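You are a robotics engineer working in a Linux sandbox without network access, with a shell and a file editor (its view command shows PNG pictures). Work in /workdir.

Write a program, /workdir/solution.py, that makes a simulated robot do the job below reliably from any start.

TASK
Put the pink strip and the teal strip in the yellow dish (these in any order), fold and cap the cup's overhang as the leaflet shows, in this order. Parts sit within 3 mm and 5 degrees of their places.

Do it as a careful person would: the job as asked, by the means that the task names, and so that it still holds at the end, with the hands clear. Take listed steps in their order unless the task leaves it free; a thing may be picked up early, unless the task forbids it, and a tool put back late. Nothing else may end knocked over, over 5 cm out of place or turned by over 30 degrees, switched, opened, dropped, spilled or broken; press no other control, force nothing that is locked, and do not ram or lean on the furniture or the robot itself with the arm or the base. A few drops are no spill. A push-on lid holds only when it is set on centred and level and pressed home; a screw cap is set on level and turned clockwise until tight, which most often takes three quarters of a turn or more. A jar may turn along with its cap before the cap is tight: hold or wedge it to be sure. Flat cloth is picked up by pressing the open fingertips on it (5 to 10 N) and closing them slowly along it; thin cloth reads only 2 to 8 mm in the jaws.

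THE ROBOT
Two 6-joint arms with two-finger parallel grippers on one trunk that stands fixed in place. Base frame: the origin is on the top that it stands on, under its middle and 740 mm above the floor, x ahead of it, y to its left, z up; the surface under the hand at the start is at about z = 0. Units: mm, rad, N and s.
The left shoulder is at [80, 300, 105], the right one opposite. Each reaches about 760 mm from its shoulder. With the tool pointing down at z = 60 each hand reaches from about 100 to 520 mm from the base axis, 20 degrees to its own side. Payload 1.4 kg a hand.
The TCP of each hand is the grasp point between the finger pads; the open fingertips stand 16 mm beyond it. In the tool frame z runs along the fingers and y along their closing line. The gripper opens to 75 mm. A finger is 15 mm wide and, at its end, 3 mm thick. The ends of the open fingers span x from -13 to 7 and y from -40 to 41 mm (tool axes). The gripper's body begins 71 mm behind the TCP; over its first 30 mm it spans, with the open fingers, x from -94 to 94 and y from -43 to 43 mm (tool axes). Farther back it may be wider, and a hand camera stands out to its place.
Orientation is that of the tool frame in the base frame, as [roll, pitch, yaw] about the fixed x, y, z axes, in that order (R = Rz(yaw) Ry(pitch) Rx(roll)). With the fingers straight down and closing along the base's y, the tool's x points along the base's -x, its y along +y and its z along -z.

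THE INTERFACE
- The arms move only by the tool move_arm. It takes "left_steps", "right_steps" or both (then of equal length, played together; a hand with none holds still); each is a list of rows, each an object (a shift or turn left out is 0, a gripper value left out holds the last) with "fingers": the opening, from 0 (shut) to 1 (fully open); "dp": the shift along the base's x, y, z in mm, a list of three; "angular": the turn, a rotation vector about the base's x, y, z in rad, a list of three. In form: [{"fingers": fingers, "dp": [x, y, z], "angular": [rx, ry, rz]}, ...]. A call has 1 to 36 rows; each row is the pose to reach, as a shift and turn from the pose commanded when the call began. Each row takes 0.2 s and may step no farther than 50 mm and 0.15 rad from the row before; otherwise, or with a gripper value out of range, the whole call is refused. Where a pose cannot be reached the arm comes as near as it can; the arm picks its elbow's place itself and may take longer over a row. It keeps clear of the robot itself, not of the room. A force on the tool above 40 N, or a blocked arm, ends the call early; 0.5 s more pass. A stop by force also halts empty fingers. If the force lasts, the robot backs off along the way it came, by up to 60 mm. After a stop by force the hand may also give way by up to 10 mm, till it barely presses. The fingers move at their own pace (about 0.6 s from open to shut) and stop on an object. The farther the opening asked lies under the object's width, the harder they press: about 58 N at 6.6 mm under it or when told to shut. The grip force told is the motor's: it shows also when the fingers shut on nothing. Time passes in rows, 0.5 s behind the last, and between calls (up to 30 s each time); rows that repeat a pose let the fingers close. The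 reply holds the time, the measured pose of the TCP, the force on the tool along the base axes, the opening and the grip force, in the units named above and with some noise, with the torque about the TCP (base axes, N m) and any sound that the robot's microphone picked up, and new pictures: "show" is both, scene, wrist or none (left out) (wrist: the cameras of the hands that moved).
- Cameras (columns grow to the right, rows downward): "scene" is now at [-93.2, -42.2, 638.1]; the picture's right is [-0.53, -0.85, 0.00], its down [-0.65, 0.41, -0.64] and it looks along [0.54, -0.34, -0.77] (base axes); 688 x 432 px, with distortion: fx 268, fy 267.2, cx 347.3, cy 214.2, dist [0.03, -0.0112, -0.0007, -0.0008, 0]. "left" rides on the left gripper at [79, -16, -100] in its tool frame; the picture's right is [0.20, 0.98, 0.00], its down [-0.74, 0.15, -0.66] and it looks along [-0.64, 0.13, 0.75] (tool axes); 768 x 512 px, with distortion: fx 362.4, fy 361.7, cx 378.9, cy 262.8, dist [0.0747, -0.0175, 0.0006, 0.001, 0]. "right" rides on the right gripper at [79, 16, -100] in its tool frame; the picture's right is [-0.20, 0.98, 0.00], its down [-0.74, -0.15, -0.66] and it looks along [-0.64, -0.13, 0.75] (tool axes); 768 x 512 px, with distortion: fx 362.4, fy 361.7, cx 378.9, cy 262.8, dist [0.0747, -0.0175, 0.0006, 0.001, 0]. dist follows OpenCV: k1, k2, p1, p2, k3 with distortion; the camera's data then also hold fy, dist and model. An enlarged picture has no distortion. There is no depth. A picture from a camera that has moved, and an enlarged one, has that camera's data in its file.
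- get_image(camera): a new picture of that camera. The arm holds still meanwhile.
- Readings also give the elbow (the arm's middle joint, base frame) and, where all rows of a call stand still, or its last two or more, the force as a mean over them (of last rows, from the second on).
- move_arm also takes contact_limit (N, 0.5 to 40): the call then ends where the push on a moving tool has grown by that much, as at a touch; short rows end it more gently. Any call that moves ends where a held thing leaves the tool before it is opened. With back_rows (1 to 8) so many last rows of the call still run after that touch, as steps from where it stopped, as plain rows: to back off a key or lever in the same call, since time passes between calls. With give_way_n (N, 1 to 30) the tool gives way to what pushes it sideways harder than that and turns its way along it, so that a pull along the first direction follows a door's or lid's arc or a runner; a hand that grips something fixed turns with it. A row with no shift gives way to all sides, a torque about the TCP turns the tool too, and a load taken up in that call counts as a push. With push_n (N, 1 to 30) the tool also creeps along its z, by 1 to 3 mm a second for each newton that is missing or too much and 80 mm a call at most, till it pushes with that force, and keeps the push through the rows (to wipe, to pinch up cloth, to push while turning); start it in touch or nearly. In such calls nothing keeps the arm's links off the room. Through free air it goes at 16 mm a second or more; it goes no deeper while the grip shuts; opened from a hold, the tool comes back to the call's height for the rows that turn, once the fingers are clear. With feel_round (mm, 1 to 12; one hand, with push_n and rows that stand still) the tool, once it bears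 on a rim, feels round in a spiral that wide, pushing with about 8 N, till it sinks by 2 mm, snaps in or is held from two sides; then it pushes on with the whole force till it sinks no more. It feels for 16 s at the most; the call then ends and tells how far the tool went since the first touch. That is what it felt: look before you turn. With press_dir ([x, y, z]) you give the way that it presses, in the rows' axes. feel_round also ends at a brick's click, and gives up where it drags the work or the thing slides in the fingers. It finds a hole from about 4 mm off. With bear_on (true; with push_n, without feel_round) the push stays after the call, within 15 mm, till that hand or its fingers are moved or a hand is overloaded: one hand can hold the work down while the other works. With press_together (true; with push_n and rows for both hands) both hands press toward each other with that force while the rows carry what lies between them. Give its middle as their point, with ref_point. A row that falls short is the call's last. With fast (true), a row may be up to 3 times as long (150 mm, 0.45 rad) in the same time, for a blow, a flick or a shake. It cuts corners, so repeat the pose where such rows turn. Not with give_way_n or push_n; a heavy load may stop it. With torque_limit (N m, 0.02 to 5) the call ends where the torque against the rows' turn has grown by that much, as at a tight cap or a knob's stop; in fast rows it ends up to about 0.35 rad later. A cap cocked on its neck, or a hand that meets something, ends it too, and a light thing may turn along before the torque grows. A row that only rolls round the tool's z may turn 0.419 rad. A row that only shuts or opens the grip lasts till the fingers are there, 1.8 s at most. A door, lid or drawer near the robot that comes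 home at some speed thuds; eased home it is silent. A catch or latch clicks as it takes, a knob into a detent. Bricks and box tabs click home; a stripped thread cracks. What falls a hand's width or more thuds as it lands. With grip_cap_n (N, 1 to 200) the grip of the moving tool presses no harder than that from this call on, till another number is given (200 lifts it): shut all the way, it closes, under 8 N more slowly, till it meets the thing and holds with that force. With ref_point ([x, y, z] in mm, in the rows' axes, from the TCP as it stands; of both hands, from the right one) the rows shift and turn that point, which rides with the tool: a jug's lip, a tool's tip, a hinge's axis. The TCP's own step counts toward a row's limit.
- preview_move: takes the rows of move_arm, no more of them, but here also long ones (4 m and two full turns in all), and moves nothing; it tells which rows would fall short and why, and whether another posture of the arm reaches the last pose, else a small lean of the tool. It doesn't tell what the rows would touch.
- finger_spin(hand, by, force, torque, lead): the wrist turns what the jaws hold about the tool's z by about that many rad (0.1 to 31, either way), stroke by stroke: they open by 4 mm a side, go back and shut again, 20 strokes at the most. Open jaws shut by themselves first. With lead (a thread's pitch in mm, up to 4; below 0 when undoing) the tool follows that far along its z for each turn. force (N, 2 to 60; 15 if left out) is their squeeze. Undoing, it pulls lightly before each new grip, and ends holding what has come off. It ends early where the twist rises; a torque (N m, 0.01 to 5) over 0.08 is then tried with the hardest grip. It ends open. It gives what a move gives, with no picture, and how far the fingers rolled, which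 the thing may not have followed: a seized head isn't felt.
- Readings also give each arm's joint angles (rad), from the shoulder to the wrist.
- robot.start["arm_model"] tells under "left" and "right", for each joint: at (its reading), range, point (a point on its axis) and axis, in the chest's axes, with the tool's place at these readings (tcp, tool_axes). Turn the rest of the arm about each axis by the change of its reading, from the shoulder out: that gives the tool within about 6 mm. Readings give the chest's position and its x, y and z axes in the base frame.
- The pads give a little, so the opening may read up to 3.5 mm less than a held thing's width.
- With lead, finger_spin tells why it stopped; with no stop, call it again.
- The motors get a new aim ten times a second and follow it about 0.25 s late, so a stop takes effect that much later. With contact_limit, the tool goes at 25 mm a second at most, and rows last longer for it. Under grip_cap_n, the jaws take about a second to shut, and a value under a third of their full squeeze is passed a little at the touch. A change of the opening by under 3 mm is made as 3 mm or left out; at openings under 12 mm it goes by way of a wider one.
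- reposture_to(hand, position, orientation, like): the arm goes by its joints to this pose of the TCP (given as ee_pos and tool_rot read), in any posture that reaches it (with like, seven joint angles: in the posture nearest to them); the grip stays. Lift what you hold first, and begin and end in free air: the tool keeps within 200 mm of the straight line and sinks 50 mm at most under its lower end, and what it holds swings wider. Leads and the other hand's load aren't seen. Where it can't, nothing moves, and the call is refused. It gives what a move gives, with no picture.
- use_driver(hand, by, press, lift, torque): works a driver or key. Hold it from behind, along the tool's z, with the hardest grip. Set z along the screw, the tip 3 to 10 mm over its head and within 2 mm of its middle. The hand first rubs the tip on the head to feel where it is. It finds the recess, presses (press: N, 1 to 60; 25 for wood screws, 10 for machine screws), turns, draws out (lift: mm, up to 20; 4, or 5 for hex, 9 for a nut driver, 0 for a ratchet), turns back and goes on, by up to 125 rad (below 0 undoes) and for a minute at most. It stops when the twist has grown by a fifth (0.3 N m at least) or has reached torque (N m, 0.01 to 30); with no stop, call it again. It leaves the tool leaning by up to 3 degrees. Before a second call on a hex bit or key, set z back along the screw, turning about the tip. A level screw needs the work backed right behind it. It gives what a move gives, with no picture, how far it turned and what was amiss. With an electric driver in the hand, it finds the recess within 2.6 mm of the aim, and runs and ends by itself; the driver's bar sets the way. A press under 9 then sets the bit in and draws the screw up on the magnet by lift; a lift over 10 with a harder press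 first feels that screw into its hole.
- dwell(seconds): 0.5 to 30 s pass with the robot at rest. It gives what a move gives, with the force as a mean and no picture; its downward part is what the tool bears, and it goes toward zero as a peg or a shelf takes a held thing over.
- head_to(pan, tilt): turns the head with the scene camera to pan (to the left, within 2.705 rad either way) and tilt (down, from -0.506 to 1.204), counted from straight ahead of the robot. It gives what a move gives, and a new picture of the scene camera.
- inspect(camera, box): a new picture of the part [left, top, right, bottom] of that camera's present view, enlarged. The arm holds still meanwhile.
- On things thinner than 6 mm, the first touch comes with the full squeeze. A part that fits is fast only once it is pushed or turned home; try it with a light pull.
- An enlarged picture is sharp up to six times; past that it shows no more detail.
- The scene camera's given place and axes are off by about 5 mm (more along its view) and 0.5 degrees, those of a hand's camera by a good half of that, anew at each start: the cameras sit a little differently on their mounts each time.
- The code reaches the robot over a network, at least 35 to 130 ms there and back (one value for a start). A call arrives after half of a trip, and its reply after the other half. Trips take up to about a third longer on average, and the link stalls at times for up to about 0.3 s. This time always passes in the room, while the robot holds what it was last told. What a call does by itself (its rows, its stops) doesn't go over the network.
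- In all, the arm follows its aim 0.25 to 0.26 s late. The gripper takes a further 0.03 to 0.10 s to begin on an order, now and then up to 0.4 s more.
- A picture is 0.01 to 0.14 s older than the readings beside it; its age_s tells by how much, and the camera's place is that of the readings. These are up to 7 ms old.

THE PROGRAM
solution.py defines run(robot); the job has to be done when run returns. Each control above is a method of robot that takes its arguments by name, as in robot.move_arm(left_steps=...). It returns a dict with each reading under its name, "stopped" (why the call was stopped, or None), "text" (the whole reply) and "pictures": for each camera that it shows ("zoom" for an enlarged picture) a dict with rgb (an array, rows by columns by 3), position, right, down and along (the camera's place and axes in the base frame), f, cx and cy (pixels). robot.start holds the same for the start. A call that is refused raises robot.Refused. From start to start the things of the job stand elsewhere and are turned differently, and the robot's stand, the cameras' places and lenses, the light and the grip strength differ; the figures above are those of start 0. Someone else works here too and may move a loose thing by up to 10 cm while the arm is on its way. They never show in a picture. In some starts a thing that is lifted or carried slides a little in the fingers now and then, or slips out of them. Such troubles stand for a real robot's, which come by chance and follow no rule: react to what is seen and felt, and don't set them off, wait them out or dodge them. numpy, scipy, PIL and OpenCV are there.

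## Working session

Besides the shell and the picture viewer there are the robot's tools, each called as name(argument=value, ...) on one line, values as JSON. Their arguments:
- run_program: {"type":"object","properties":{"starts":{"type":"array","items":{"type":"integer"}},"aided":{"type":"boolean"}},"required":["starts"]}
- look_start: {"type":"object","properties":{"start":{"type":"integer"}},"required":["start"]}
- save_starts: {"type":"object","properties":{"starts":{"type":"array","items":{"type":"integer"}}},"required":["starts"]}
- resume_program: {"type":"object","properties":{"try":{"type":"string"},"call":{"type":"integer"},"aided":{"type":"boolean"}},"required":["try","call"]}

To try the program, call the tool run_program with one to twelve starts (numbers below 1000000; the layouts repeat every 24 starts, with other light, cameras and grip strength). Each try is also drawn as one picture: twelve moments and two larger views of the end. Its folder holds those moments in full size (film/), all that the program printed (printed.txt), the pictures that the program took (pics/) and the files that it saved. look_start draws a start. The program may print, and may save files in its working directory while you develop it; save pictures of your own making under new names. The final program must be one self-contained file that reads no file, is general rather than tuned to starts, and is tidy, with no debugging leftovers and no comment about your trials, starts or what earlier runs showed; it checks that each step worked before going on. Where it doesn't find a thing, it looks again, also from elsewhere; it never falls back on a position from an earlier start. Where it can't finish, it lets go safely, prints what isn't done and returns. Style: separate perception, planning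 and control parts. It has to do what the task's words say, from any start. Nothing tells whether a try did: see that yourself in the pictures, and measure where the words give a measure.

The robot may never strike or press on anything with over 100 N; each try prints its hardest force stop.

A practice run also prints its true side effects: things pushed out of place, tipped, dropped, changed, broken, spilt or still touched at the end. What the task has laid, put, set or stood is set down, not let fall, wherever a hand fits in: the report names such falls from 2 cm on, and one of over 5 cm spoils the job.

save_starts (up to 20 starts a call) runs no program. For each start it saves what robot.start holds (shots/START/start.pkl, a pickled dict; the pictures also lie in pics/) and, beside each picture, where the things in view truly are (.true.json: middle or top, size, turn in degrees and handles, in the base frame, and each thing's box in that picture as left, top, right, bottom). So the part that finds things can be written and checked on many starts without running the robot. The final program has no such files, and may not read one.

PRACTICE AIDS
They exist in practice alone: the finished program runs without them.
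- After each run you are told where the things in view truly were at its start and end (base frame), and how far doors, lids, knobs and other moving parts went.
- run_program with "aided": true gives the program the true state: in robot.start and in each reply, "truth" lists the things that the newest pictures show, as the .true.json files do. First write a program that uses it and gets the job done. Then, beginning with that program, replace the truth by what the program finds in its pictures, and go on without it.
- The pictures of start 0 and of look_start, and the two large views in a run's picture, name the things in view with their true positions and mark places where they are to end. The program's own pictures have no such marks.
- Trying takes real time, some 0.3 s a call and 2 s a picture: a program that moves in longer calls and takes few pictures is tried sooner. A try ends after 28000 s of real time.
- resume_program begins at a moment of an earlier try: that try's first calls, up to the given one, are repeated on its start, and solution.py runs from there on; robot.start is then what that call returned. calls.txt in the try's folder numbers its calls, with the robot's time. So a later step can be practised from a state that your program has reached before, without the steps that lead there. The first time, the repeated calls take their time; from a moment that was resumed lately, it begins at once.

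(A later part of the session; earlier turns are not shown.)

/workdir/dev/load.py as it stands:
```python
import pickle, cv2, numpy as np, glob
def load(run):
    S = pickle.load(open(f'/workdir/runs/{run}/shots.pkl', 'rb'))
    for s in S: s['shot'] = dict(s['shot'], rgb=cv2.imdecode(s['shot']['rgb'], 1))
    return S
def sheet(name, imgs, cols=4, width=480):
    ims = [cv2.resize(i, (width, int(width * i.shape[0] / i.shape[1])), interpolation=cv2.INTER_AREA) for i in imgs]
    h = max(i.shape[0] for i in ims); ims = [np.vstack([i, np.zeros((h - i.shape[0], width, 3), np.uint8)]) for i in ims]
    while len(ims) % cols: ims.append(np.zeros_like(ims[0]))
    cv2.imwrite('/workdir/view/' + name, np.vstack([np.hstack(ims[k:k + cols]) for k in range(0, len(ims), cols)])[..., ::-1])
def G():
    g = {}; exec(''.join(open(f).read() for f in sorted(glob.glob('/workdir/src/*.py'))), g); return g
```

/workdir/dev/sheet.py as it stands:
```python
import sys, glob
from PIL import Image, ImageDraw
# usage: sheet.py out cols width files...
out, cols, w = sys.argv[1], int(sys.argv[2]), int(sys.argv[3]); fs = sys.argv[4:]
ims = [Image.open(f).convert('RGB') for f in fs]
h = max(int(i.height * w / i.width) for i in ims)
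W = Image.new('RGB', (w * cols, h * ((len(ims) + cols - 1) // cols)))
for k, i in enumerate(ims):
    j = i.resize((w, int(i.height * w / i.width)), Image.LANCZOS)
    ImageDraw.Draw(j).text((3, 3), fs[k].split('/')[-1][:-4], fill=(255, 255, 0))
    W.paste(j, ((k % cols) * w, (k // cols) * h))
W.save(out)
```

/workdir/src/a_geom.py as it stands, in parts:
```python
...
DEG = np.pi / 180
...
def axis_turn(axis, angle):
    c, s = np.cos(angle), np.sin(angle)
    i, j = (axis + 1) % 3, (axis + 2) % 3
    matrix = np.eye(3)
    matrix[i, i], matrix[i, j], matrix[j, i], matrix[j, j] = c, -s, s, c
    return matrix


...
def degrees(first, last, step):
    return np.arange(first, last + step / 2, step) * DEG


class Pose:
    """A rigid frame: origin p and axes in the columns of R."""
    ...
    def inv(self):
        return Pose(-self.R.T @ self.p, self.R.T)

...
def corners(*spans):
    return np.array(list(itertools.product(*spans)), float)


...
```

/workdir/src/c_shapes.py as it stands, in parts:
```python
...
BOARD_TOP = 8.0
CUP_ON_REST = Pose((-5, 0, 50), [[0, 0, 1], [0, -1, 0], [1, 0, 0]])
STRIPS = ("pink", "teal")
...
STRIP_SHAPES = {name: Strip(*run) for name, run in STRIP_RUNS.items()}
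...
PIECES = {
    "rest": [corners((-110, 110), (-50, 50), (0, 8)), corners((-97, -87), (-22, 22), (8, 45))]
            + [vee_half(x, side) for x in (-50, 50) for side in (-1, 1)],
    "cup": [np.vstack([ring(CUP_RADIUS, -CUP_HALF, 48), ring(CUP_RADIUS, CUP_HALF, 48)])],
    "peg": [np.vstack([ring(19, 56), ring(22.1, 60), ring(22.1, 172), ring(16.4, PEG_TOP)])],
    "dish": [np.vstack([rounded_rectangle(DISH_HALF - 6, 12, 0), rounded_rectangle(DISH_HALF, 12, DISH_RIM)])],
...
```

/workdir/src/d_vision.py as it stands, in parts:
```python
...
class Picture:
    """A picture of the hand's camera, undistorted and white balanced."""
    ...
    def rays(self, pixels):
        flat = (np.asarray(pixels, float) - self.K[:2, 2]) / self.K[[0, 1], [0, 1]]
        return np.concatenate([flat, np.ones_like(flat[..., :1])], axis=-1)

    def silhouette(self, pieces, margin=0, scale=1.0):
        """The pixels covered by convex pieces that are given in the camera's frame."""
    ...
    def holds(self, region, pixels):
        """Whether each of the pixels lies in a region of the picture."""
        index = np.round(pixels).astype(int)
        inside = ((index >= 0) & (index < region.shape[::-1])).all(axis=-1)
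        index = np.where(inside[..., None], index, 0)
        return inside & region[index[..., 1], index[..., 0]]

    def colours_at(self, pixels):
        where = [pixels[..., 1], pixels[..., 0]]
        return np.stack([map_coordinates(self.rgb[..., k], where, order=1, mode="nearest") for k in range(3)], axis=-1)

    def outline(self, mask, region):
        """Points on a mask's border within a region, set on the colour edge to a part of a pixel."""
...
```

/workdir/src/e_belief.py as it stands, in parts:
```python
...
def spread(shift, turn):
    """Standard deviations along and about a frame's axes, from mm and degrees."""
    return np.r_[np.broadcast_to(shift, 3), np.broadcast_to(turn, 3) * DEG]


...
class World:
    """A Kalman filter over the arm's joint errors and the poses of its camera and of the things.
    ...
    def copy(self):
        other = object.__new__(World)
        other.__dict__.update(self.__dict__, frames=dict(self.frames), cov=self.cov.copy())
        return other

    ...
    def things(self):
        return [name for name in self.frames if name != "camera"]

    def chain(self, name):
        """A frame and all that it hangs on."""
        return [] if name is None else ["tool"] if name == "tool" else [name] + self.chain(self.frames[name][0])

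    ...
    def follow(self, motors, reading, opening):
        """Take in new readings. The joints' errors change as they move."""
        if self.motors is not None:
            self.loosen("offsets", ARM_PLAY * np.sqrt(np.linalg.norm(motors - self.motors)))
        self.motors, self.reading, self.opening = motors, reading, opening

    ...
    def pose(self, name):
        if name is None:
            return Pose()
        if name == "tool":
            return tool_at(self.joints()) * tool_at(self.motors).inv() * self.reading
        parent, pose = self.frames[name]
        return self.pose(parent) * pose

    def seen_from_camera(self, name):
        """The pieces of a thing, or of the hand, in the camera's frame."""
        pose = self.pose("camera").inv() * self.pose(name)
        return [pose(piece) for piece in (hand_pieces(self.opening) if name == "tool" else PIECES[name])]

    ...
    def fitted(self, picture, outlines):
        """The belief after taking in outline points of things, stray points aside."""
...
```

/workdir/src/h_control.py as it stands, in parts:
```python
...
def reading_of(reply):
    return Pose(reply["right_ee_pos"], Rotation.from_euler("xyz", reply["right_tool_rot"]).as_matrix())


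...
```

View /workdir/view/s.png

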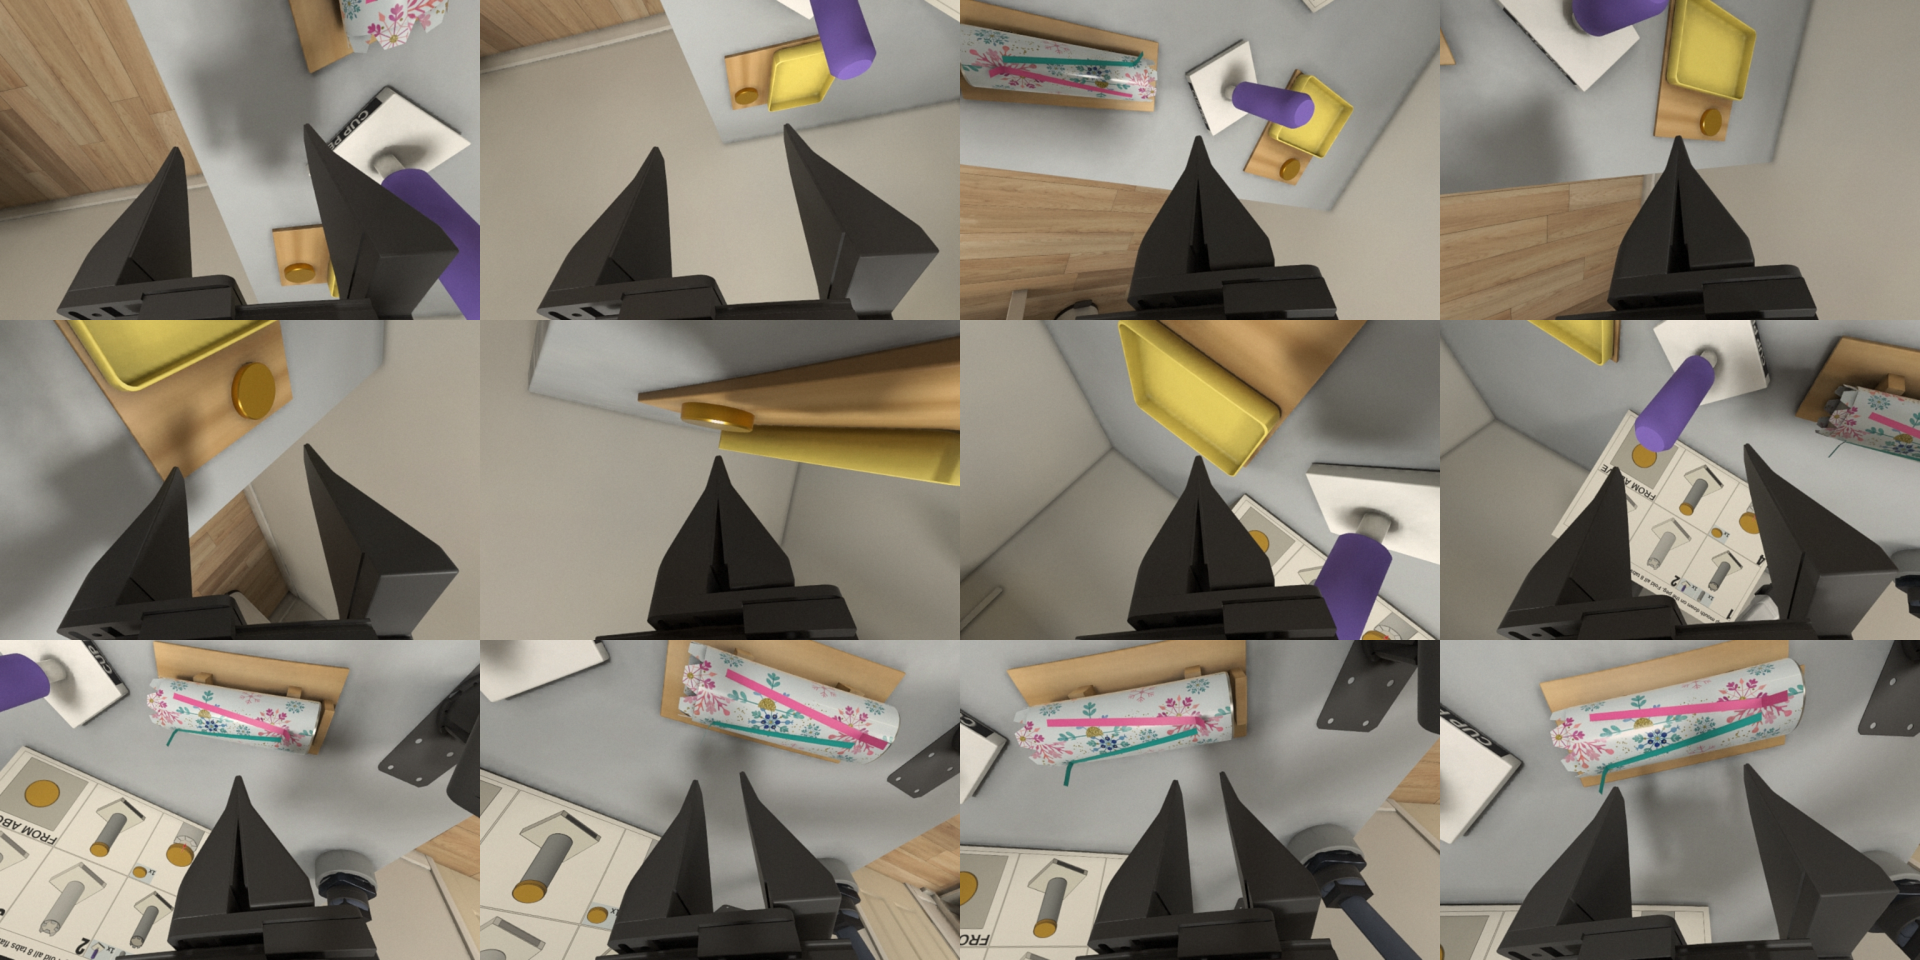

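```bash
cd /workdir; cat > src/f_find.py <<'EOF'


# ================================================================ perception: finding and following things

TABLE_LOW, TABLE_HIGH = np.array([120.0, -390.0]), np.array([900.0, 20.0])  # where things are looked for
STANDS_AT = {"peg": 0.0, "rest": 0.0, "dish": BOARD_TOP, "cap": BOARD_TOP}
FIRST_SPREAD = {"peg": spread((15, 15, 0.1), 0.05), "rest": spread((15, 15, 0.1), (0.05, 0.05, 8)),
                "dish": spread((15, 15, 0.2), (0.1, 0.1, 8)), "cap": spread((15, 15, 1.5), (6, 6, 0))}


def white_of(shot, camera):
    """The camera's colour cast, from the grey table top."""
    picture = Picture(shot, np.ones(3))
    spots = corners(np.arange(150, 650, 8), np.arange(-360, -100, 8), (0,))
    pixels = picture.pixels(camera.inv()(spots))
    colours = picture.colours_at(pixels[picture.holds(picture.frame, pixels)])
    colours = colours[(colours.min(axis=1) > 60) & (colours.min(axis=1) > 0.7 * colours.max(axis=1))]
    return np.median(colours / colours.mean(axis=1, keepdims=True), axis=0) if len(colours) > 50 else np.ones(3)


def grown(mask, radius):
    return cv2.dilate(mask.astype(np.uint8), cv2.getStructuringElement(cv2.MORPH_ELLIPSE, (2 * radius + 1,) * 2)) > 0


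def open_view(world, picture, name):
    """The pixels in which nothing known stands in front of a thing."""
    def depth(thing):
        return np.linalg.norm(np.vstack(world.seen_from_camera(thing)).mean(axis=0))

    region = picture.frame & ~picture.silhouette(world.seen_from_camera("tool"), 8)
    for other in world.things():
        if other not in world.chain(name) and (name in world.chain(other) or depth(other) < depth(name)):
            region &= ~picture.silhouette(world.seen_from_camera(other), 4)
    return region


def agreement(world, picture, name):
    """How much of a thing's expected outline is in view, and how much of that borders its colour."""
    shape = picture.silhouette(world.seen_from_camera(name))
    rim = grown(shape, 1) & ~shape
    shown = rim & open_view(world, picture, name)
    mask = picture.mask(name)
    border = grown(mask, 3) & grown(~mask, 2)
    whole = cv2.arcLength(cv2.convexHull(picture.pixels(np.vstack(world.seen_from_camera(name))).astype(np.float32)), True)
    return shown.sum() / max(whole, rim.sum(), 1), (shown & border).sum() / max(shown.sum(), 1)


def followed(world, picture, name):
    """The belief after fitting a thing to its colour's outline near where it is expected."""
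    for _ in range(2):
        points = picture.outline(picture.mask(name), open_view(world, picture, name))
    return world.fitted(picture, {name: points})


def with_riders(world, name, pose):
    """A belief in which a thing stands on its own at a new pose."""
    world = world.copy()
    known = name in world.frames
    world.place(name, None, pose, FIRST_SPREAD[name])
    if name == "rest" and not known:
        world.place("cup", "rest", CUP_ON_REST, spread((0.3, 0.3, 1.5), (0.2, 0.2, 3)))
        for strip in STRIPS:
            world.place(strip, "cup", STRIP_SHAPES[strip].on_cup, spread(0.7, 1.0))
    return world


def searched(world, picture, name):
    """Poses at which a thing's shape covers a patch of its colour, the best first."""
    camera, scale = world.pose("camera"), 0.5
    others = [other for other in world.things() if name not in world.chain(other) and other not in ("rest", "dish")]
    hidden = picture.silhouette(sum((world.seen_from_camera(other) for other in others + ["tool"]), []), 4)
    region = (picture.frame & ~hidden)[::2, ::2]
    mask = picture.mask(name)[::2, ::2] & region
    laden = name == "rest" and ("rest" not in world.frames or "cup" in world.frames and "rest" in world.chain("cup"))
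    middle = np.vstack(PIECES[name]).mean(axis=0)

    def pose_of(x, y, yaw):
        return Pose((x, y, STANDS_AT[name]), axis_turn(2, yaw))

    def overlap(place, patch):
        view = camera.inv() * pose_of(*place)
        shape = picture.silhouette([view(piece) for piece in PIECES[name]], scale=scale) & region
        wanted = patch | mask & shape
        if laden:
            shape &= ~picture.silhouette([(view * CUP_ON_REST)(PIECES["cup"][0])], scale=scale)
        return (shape & wanted).sum() / max((shape | wanted).sum(), 1)

    def climb(place, patch):
        best = overlap(place, patch)
        for size in (24, 12, 6, 3):
            moves = np.diag([size, size, size / 100])[:3 if name in ("rest", "dish") else 2]
            for _ in range(8):
                score, k = max((overlap(place + move, patch), k) for k, move in enumerate(np.vstack([moves, -moves])))
                if score <= best:
                    break
                best, place = score, place + np.vstack([moves, -moves])[k]
        return best, place

    count, labels, stats, centres = cv2.connectedComponentsWithStats(mask.astype(np.uint8))
    found = []
    for label in 1 + np.argsort(-stats[1:, cv2.CC_STAT_AREA])[:6]:
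        ray = camera.R @ picture.rays(centres[label] / scale)
        spot = camera.p + ray * (STANDS_AT[name] + middle[2] - camera.p[2]) / min(ray[2], -1e-3)
        if stats[label, cv2.CC_STAT_AREA] > 25 and np.all(spot[:2] > TABLE_LOW - 40) and np.all(spot[:2] < TABLE_HIGH + 40):
            for yaw in degrees(-60, 60, 40) if name in ("rest", "dish") else [0.0]:
                score, place = climb(np.r_[spot[:2], yaw], labels == label)
                if score > 0.55 and np.all(place[:2] > TABLE_LOW) and np.all(place[:2] < TABLE_HIGH):
                    found.append((score, pose_of(*place[:2], (place[2] + np.pi / 2) % np.pi - np.pi / 2)))
    return [pose for _, pose in sorted(found, key=lambda entry: -entry[0])]
EOF
cat > dev/pe.py <<'EOF'
import sys; sys.path.insert(0,'/workdir/dev')
from load import *
g=G(); globals().update(g)
np.set_printoptions(precision=1, suppress=True, linewidth=200)
NAMES={'rest':'wooden cup rest','peg':'purple cup peg','dish':'yellow dish','cap':'gold foot cap','cup':'slim cup'}
def world0(s):
    sh=s['shot']; axes=Rotation.from_matrix(np.array([sh['right'],sh['down'],sh['along']]).T).as_matrix()
    w=World(reading_of(s['reply']).inv()*Pose(sh['position'],axes)); feed(w,s); return w
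def feed(w,s):
    r=s['reply']; w.follow(np.array(r['right_joint angles'])[[0,1,3,4,5,6]],reading_of(r),r['right_gripper_width'])
def draw(w,pic,names=None,k=1):
    im=np.clip(pic.rgb,0,255).astype(np.uint8).copy()
    if k!=1: im=cv2.resize(im,None,fx=k,fy=k,interpolation=cv2.INTER_CUBIC)
    for n in names or ['tool']+w.things():
        ps=w.seen_from_camera(n); m=np.zeros(im.shape[:2],np.uint8)
        for p in ps:
            if p[:,2].max()>10: cv2.fillConvexPoly(m,cv2.convexHull((((pic.pixels(p)+.5)*k-.5)*8).astype(np.int32)),1,shift=3)
        cv2.drawContours(im,cv2.findContours(m,cv2.RETR_LIST,cv2.CHAIN_APPROX_NONE)[0],-1,(255,0,0) if n in('tool','teal') else (0,255,0) if n!='cup' else (0,0,255),1)
    return im
EOF
python3 - <<'EOF'
import sys; sys.path.insert(0,'dev')
from pe import *
import time
ims=[]
for st in (27,32,41,42,45,29,25,47):
    S=load(f'015_start{st}'); w=world0(S[0]); feed(w,S[2]); white=white_of(S[2]['shot'],w.pose('camera')); 
    print(st, (white*100).round(), (white_of(S[0]['shot'],world0(S[0]).pose('camera'))*100).round())
    for k in (2,3):
        feed(w,S[k]); pic=Picture(S[k]['shot'],white)
        im=np.clip(pic.rgb,0,255).astype(np.uint8)//3
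        for n,c in zip(('peg','dish','rest','cap','pink','teal'),((150,0,255),(255,255,0),(160,90,30),(255,0,0),(255,100,200),(0,255,255))): im[pic.mask(n)]=c
        ims.append(im)
        for n in ('peg','rest','dish','cap'):
            t=time.time(); f=searched(w,pic,n); T=S[-1]['truth'][NAMES[n]]
            print('  ',k,n,len(f), f and ((f[0].p[:2]-T['centre'][:2]).round(), round(np.arctan2(f[0].R[1,0],f[0].R[0,0])/DEG-T['yaw']) if n in ('rest','dish') else ''), '%.2fs'%(time.time()-t),end='')
        print()
sheet('s.png',ims)
EOF
```

```text
27 [104. 100.  95.] [105. 100.  95.]
   2 peg 1 (array([-12., -11.]), '') 0.01s   2 rest 3 (array([ 434., -165.]), -85) 0.27s   2 dish 4 (array([-40., -33.]), -2) 0.04s   2 cap 0 [] 0.01s
   3 peg 0 [] 0.00s   3 rest 0 [] 0.35s   3 dish 4 (array([-15., -11.]), -7) 0.05s   3 cap 1 (array([-39.,  -8.]), '') 0.01s
32 [101. 101.  97.] [102. 101.  97.]
   2 peg 1 (array([14., -1.]), '') 0.01s   2 rest 4 (array([12., 77.]), 0) 0.30s   2 dish 4 (array([31.,  3.]), 1) 0.07s   2 cap 0 [] 0.01s
   3 peg 1 (array([ 5., -2.]), '') 0.01s   3 rest 0 [] 0.31s   3 dish 4 (array([16., -3.]), 1) 0.04s   3 cap 1 (array([22., -4.]), '') 0.01s
41 [ 98. 101. 101.] [ 98. 101. 101.]
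   2 peg 1 (array([ 8., -2.]), '') 0.01s   2 rest 0 [] 0.22s   2 dish 4 (array([29., -2.]), 1) 0.04s   2 cap 0 [] 0.01s
   3 peg 0 [] 0.00s   3 rest 0 [] 0.08s   3 dish 4 (array([ 6., -8.]), 2) 0.05s   3 cap 0 [] 0.01s
42 [102. 100.  98.] [102. 100.  98.]
   2 peg 1 (array([-10.,   2.]), '') 0.01s   2 rest 3 (array([-6.,  5.]), 0) 0.26s   2 dish 4 (array([-17.,   3.]), -179) 0.05s   2 cap 1 (array([-32.,   9.]), '') 0.01s
   3 peg 1 (array([-3.,  3.]), '') 0.01s   3 rest 0 [] 0.09s   3 dish 4 (array([-14.,   9.]), -177) 0.05s   3 cap 1 (array([-3., 10.]), '') 0.01s
45 [100. 101.  99.] [100. 101.  99.]
   2 peg 1 (array([-3., -1.]), '') 0.01s   2 rest 4 (array([ 7., -7.]), 2) 0.29s   2 dish 4 (array([4., 4.]), 2) 0.05s   2 cap 1 (array([7., 7.]), '') 0.00s
   3 peg 0 [] 0.00s   3 rest 0 [] 0.16s   3 dish 4 (array([ 1., -2.]), 2) 0.04s   3 cap 1 (array([ 9., -3.]), '') 0.00s
29 [108. 100.  92.] [108. 100.  92.]
   2 peg 1 (array([8., 5.]), '') 0.01s   2 rest 1 (array([-15.,  87.]), -1) 0.23s   2 dish 4 (array([10.,  2.]), -1) 0.05s   2 cap 1 (array([12.,  1.]), '') 0.01s
   3 peg 0 [] 0.00s   3 rest 3 (array([ 60., -17.]), 88) 0.28s   3 dish 4 (array([8., 1.]), 0) 0.04s   3 cap 1 (array([ 7., -2.]), '') 0.01s
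25 [105.  99.  95.] [106.  99.  95.]
   2 peg 1 (array([3., 1.]), '') 0.01s   2 rest 2 (array([1., 2.]), 2) 0.27s   2 dish 4 (array([-0.,  4.]), -1) 0.05s   2 cap 0 [] 0.00s
   3 peg 1 (array([ 1., -1.]), '') 0.01s   3 rest 7 (array([-7., -8.]), 8) 0.49s   3 dish 4 (array([ 3., -2.]), -1) 0.04s   3 cap 1 (array([-8.,  0.]), '') 0.02s
47 [ 99. 102.  99.] [ 99. 102.  99.]
   2 peg 1 (array([1., 3.]), '') 0.01s   2 rest 2 (array([ 4., -4.]), 1) 0.24s   2 dish 4 (array([11.,  8.]), 2) 0.05s   2 cap 1 (array([16.,  2.]), '') 0.01s
   3 peg 0 [] 0.00s   3 rest 0 [] 0.32s   3 dish 4 (array([6., 4.]), -1) 0.05s   3 cap 1 (array([ 7., -2.]), '') 0.01s
```

View /workdir/view/s.png

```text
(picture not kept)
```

```bash
cd /workdir; python3 - <<'EOF'
import sys; sys.path.insert(0,'dev')
from pe import *
ims=[]
S=load('015_start25')
ims+= [S[2]['shot']['rgb'][60:260,400:700], S[3]['shot']['rgb'][0:260,160:550]]
for st in (27,32,41,42,45,29,25,47):
    S=load(f'015_start{st}'); w=world0(S[0]); white=white_of(S[0]['shot'],w.pose('camera'))
    for k in (2,3,4,5):
        feed(w,S[k]); pic=Picture(S[k]['shot'],white)
        c=np.array(S[-1]['truth'][NAMES['cap']]['centre']); v=w.pose('camera').inv()(c); p=pic.pixels(v)
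        if not pic.holds(pic.frame,p): continue
        r=int(362*75/v[2]); im=cv2.getRectSubPix(np.clip(pic.rgb,0,255).astype(np.uint8),(3*r,2*r),tuple(map(float,p)))
        ims.append(im)
sheet('s.png',ims,cols=7,width=270)
EOF
```

```text
(no output)
```

View /workdir/view/s.png

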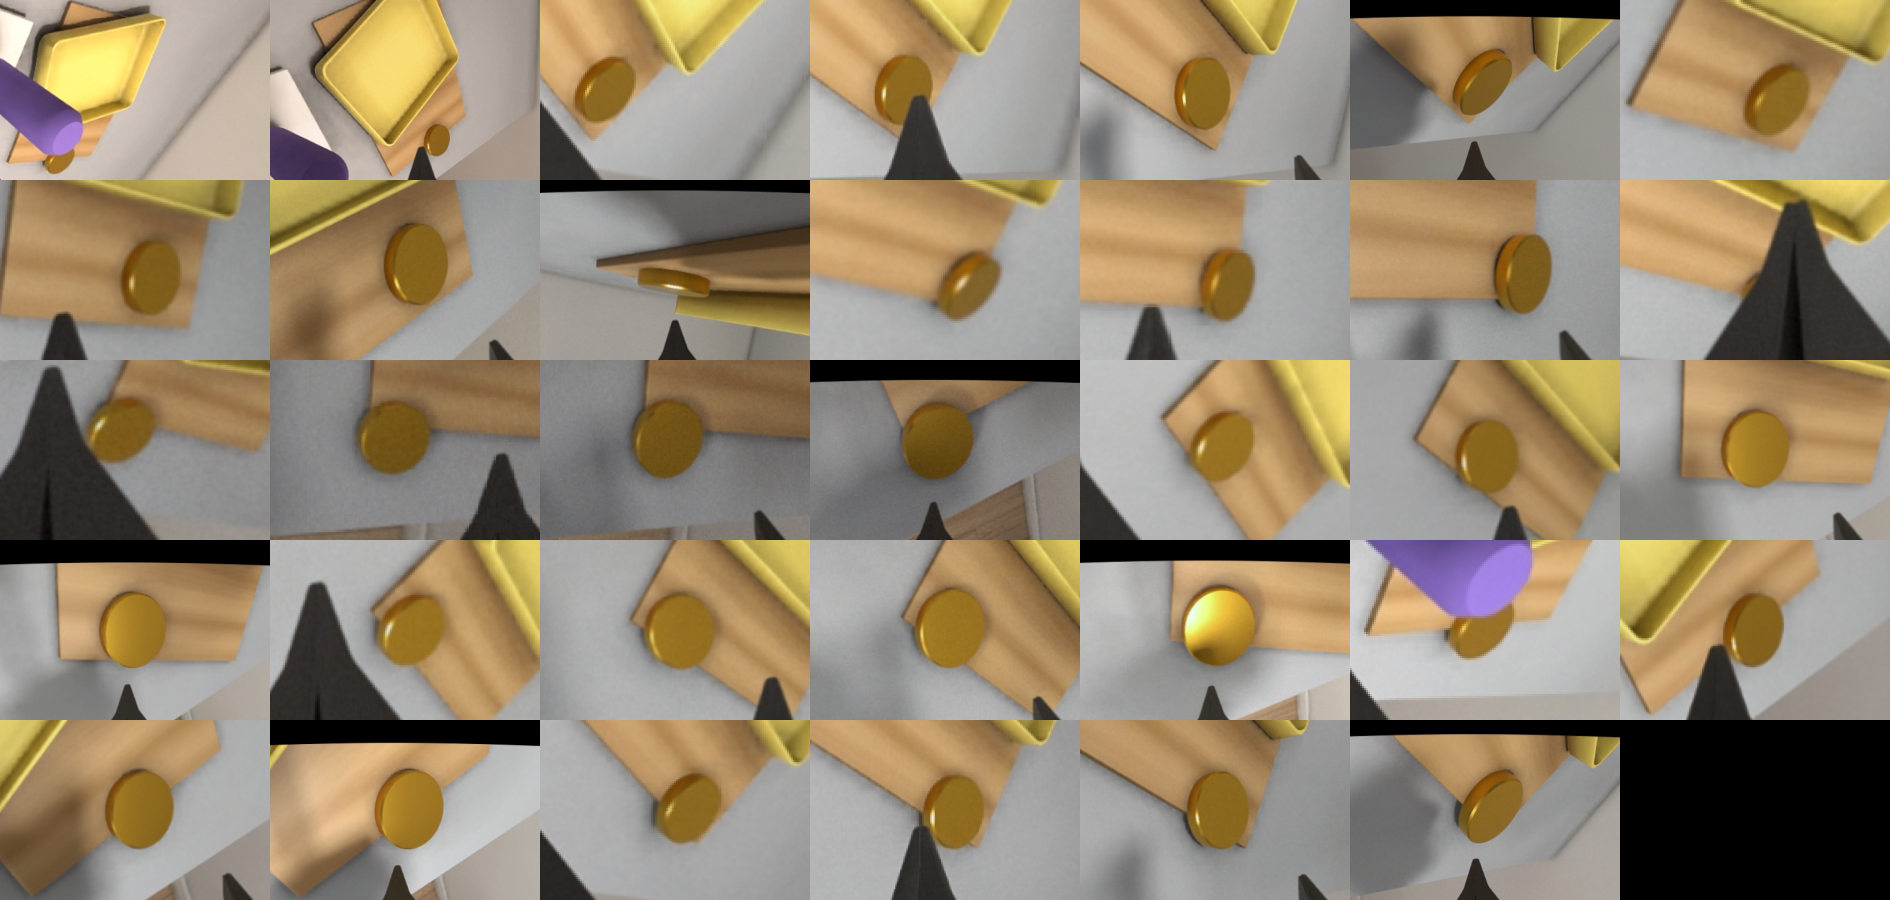

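```bash
cd /workdir; python3 - <<'EOF'
import sys; sys.path.insert(0,'dev')
from pe import *
np.set_printoptions(precision=2)
for st in (27,32,41,42,45,29,25,47):
    S=load(f'015_start{st}'); w=world0(S[0]); white=white_of(S[0]['shot'],w.pose('camera'))
    for k in (2,3,4,8,10):
        pic=Picture(S[k]['shot'],white); h,s,v=pic.hsv.transpose(2,0,1)
        m=(h>15)&(h<75)&(s>.3)&(v>.12)&pic.frame; m=cv2.erode(m.astype(np.uint8),np.ones((3,3)))>0
        if 'H' not in globals(): H={}
        H.setdefault(st,[]).append(np.c_[h[m],s[m],v[m]])
ims=[]
for st in H:
    a=np.vstack(H[st]); hh=np.histogram2d(a[:,1],a[:,0],bins=(140,180),range=((.3,1),(15,75)))[0]
    im=cv2.applyColorMap((np.log1p(hh)/np.log1p(hh.max())*255).astype(np.uint8),cv2.COLORMAP_JET)[::-1,:,::-1]
    im=cv2.resize(im,(450,350),interpolation=cv2.INTER_NEAREST).copy()
    for x in range(20,75,10): cv2.line(im,(int((x-15)*7.5),0),(int((x-15)*7.5),350),(255,255,255),1); cv2.putText(im,str(x),(int((x-15)*7.5),345),0,.4,(255,255,255))
    for y in (.4,.5,.6,.7,.8,.9): cv2.line(im,(0,int((1-y)*500)),(450,int((1-y)*500)),(255,255,255),1); cv2.putText(im,str(y),(0,int((1-y)*500)),0,.4,(255,255,255))
    ims.append(im)
sheet('s.png',ims,cols=4,width=400)
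EOF
```

```text
(no output)
```

View /workdir/view/s.png

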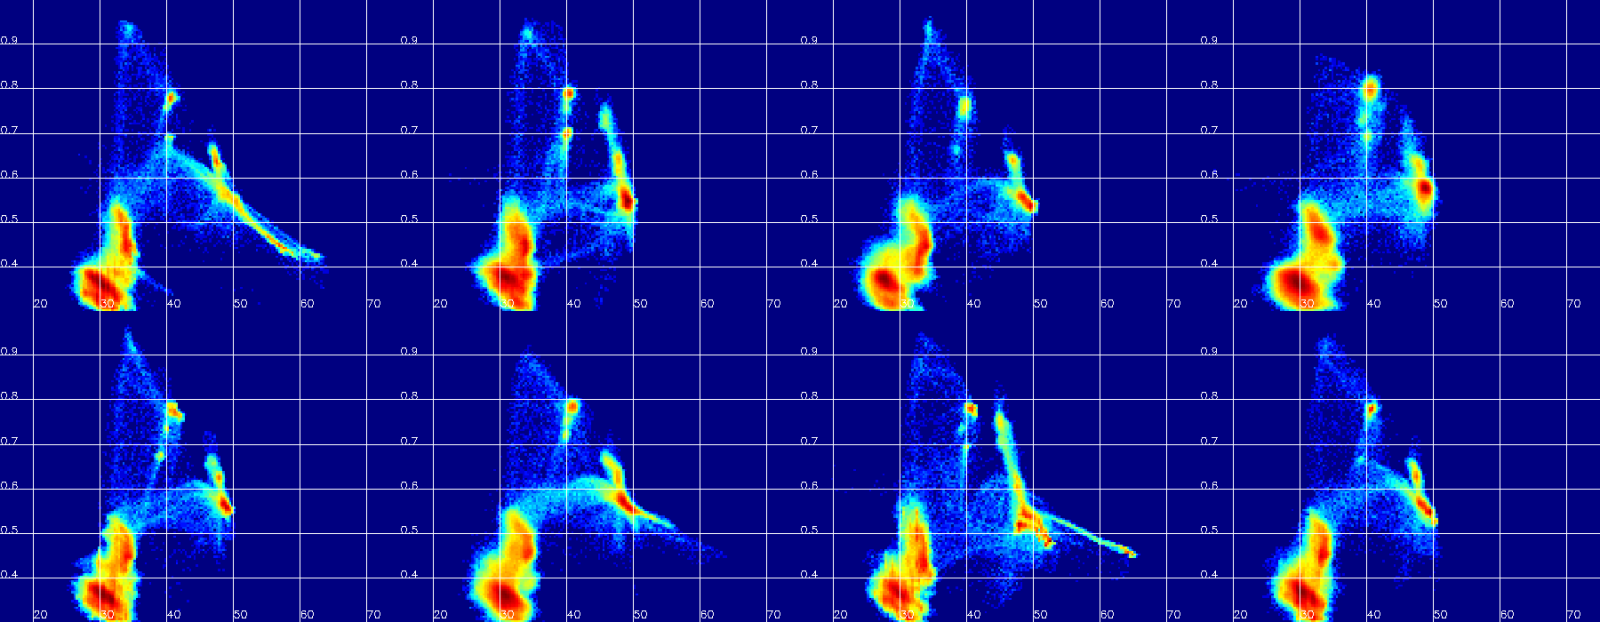

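```bash
cd /workdir; for r in runs/00[7-9]* runs/01[0-2]*; do echo $r $(ls $r/pics | grep -c right.png) $(ls $r/pics | grep right.png | tr '\n' ' '); done
```

```text
runs/007_start12 10 000_right.png 009_right.png 011_right.png 014_right.png 016_right.png 017_right.png 020_right.png 022_right.png 025_right.png 027_right.png
runs/008_start12 6 000_right.png 005_right.png 007_right.png 010_right.png 012_right.png 018_right.png
runs/009_start12 11 026_right.png 028_right.png 032_right.png 033_right.png 040_right.png 042_right.png 045_right.png 046_right.png 047_right.png 050_right.png 053_right.png
runs/010_start12 9 059_right.png 060_right.png 062_right.png 064_right.png 065_right.png 067_right.png 068_right.png 070_right.png 071_right.png
runs/011_start12 17 079_right.png 085_right.png 086_right.png 089_right.png 091_right.png 093_right.png 099_right.png 100_right.png 102_right.png 105_right.png 107_right.png 113_right.png 114_right.png 116_right.png 118_right.png 120_right.png 125_right.png
runs/012_start12 16 081_right.png 084_right.png 087_right.png 090_right.png 093_right.png 096_right.png 099_right.png 101_right.png 105_right.png 107_right.png 108_right.png 110_right.png 111_right.png 112_right.png 114_right.png 115_right.png
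```

```bash
cd /workdir; R=runs/009_start12/pics; Q=runs/010_start12/pics; P=runs/012_start12/pics; python3 dev/sheet.py view/s.png 4 480 $R/033_right.png $R/040_right.png $R/042_right.png $R/045_right.png $Q/060_right.png $Q/064_right.png $Q/067_right.png $Q/070_right.png $P/081_right.png $P/093_right.png $P/105_right.png $P/114_right.png
```

```text
(no output)
```

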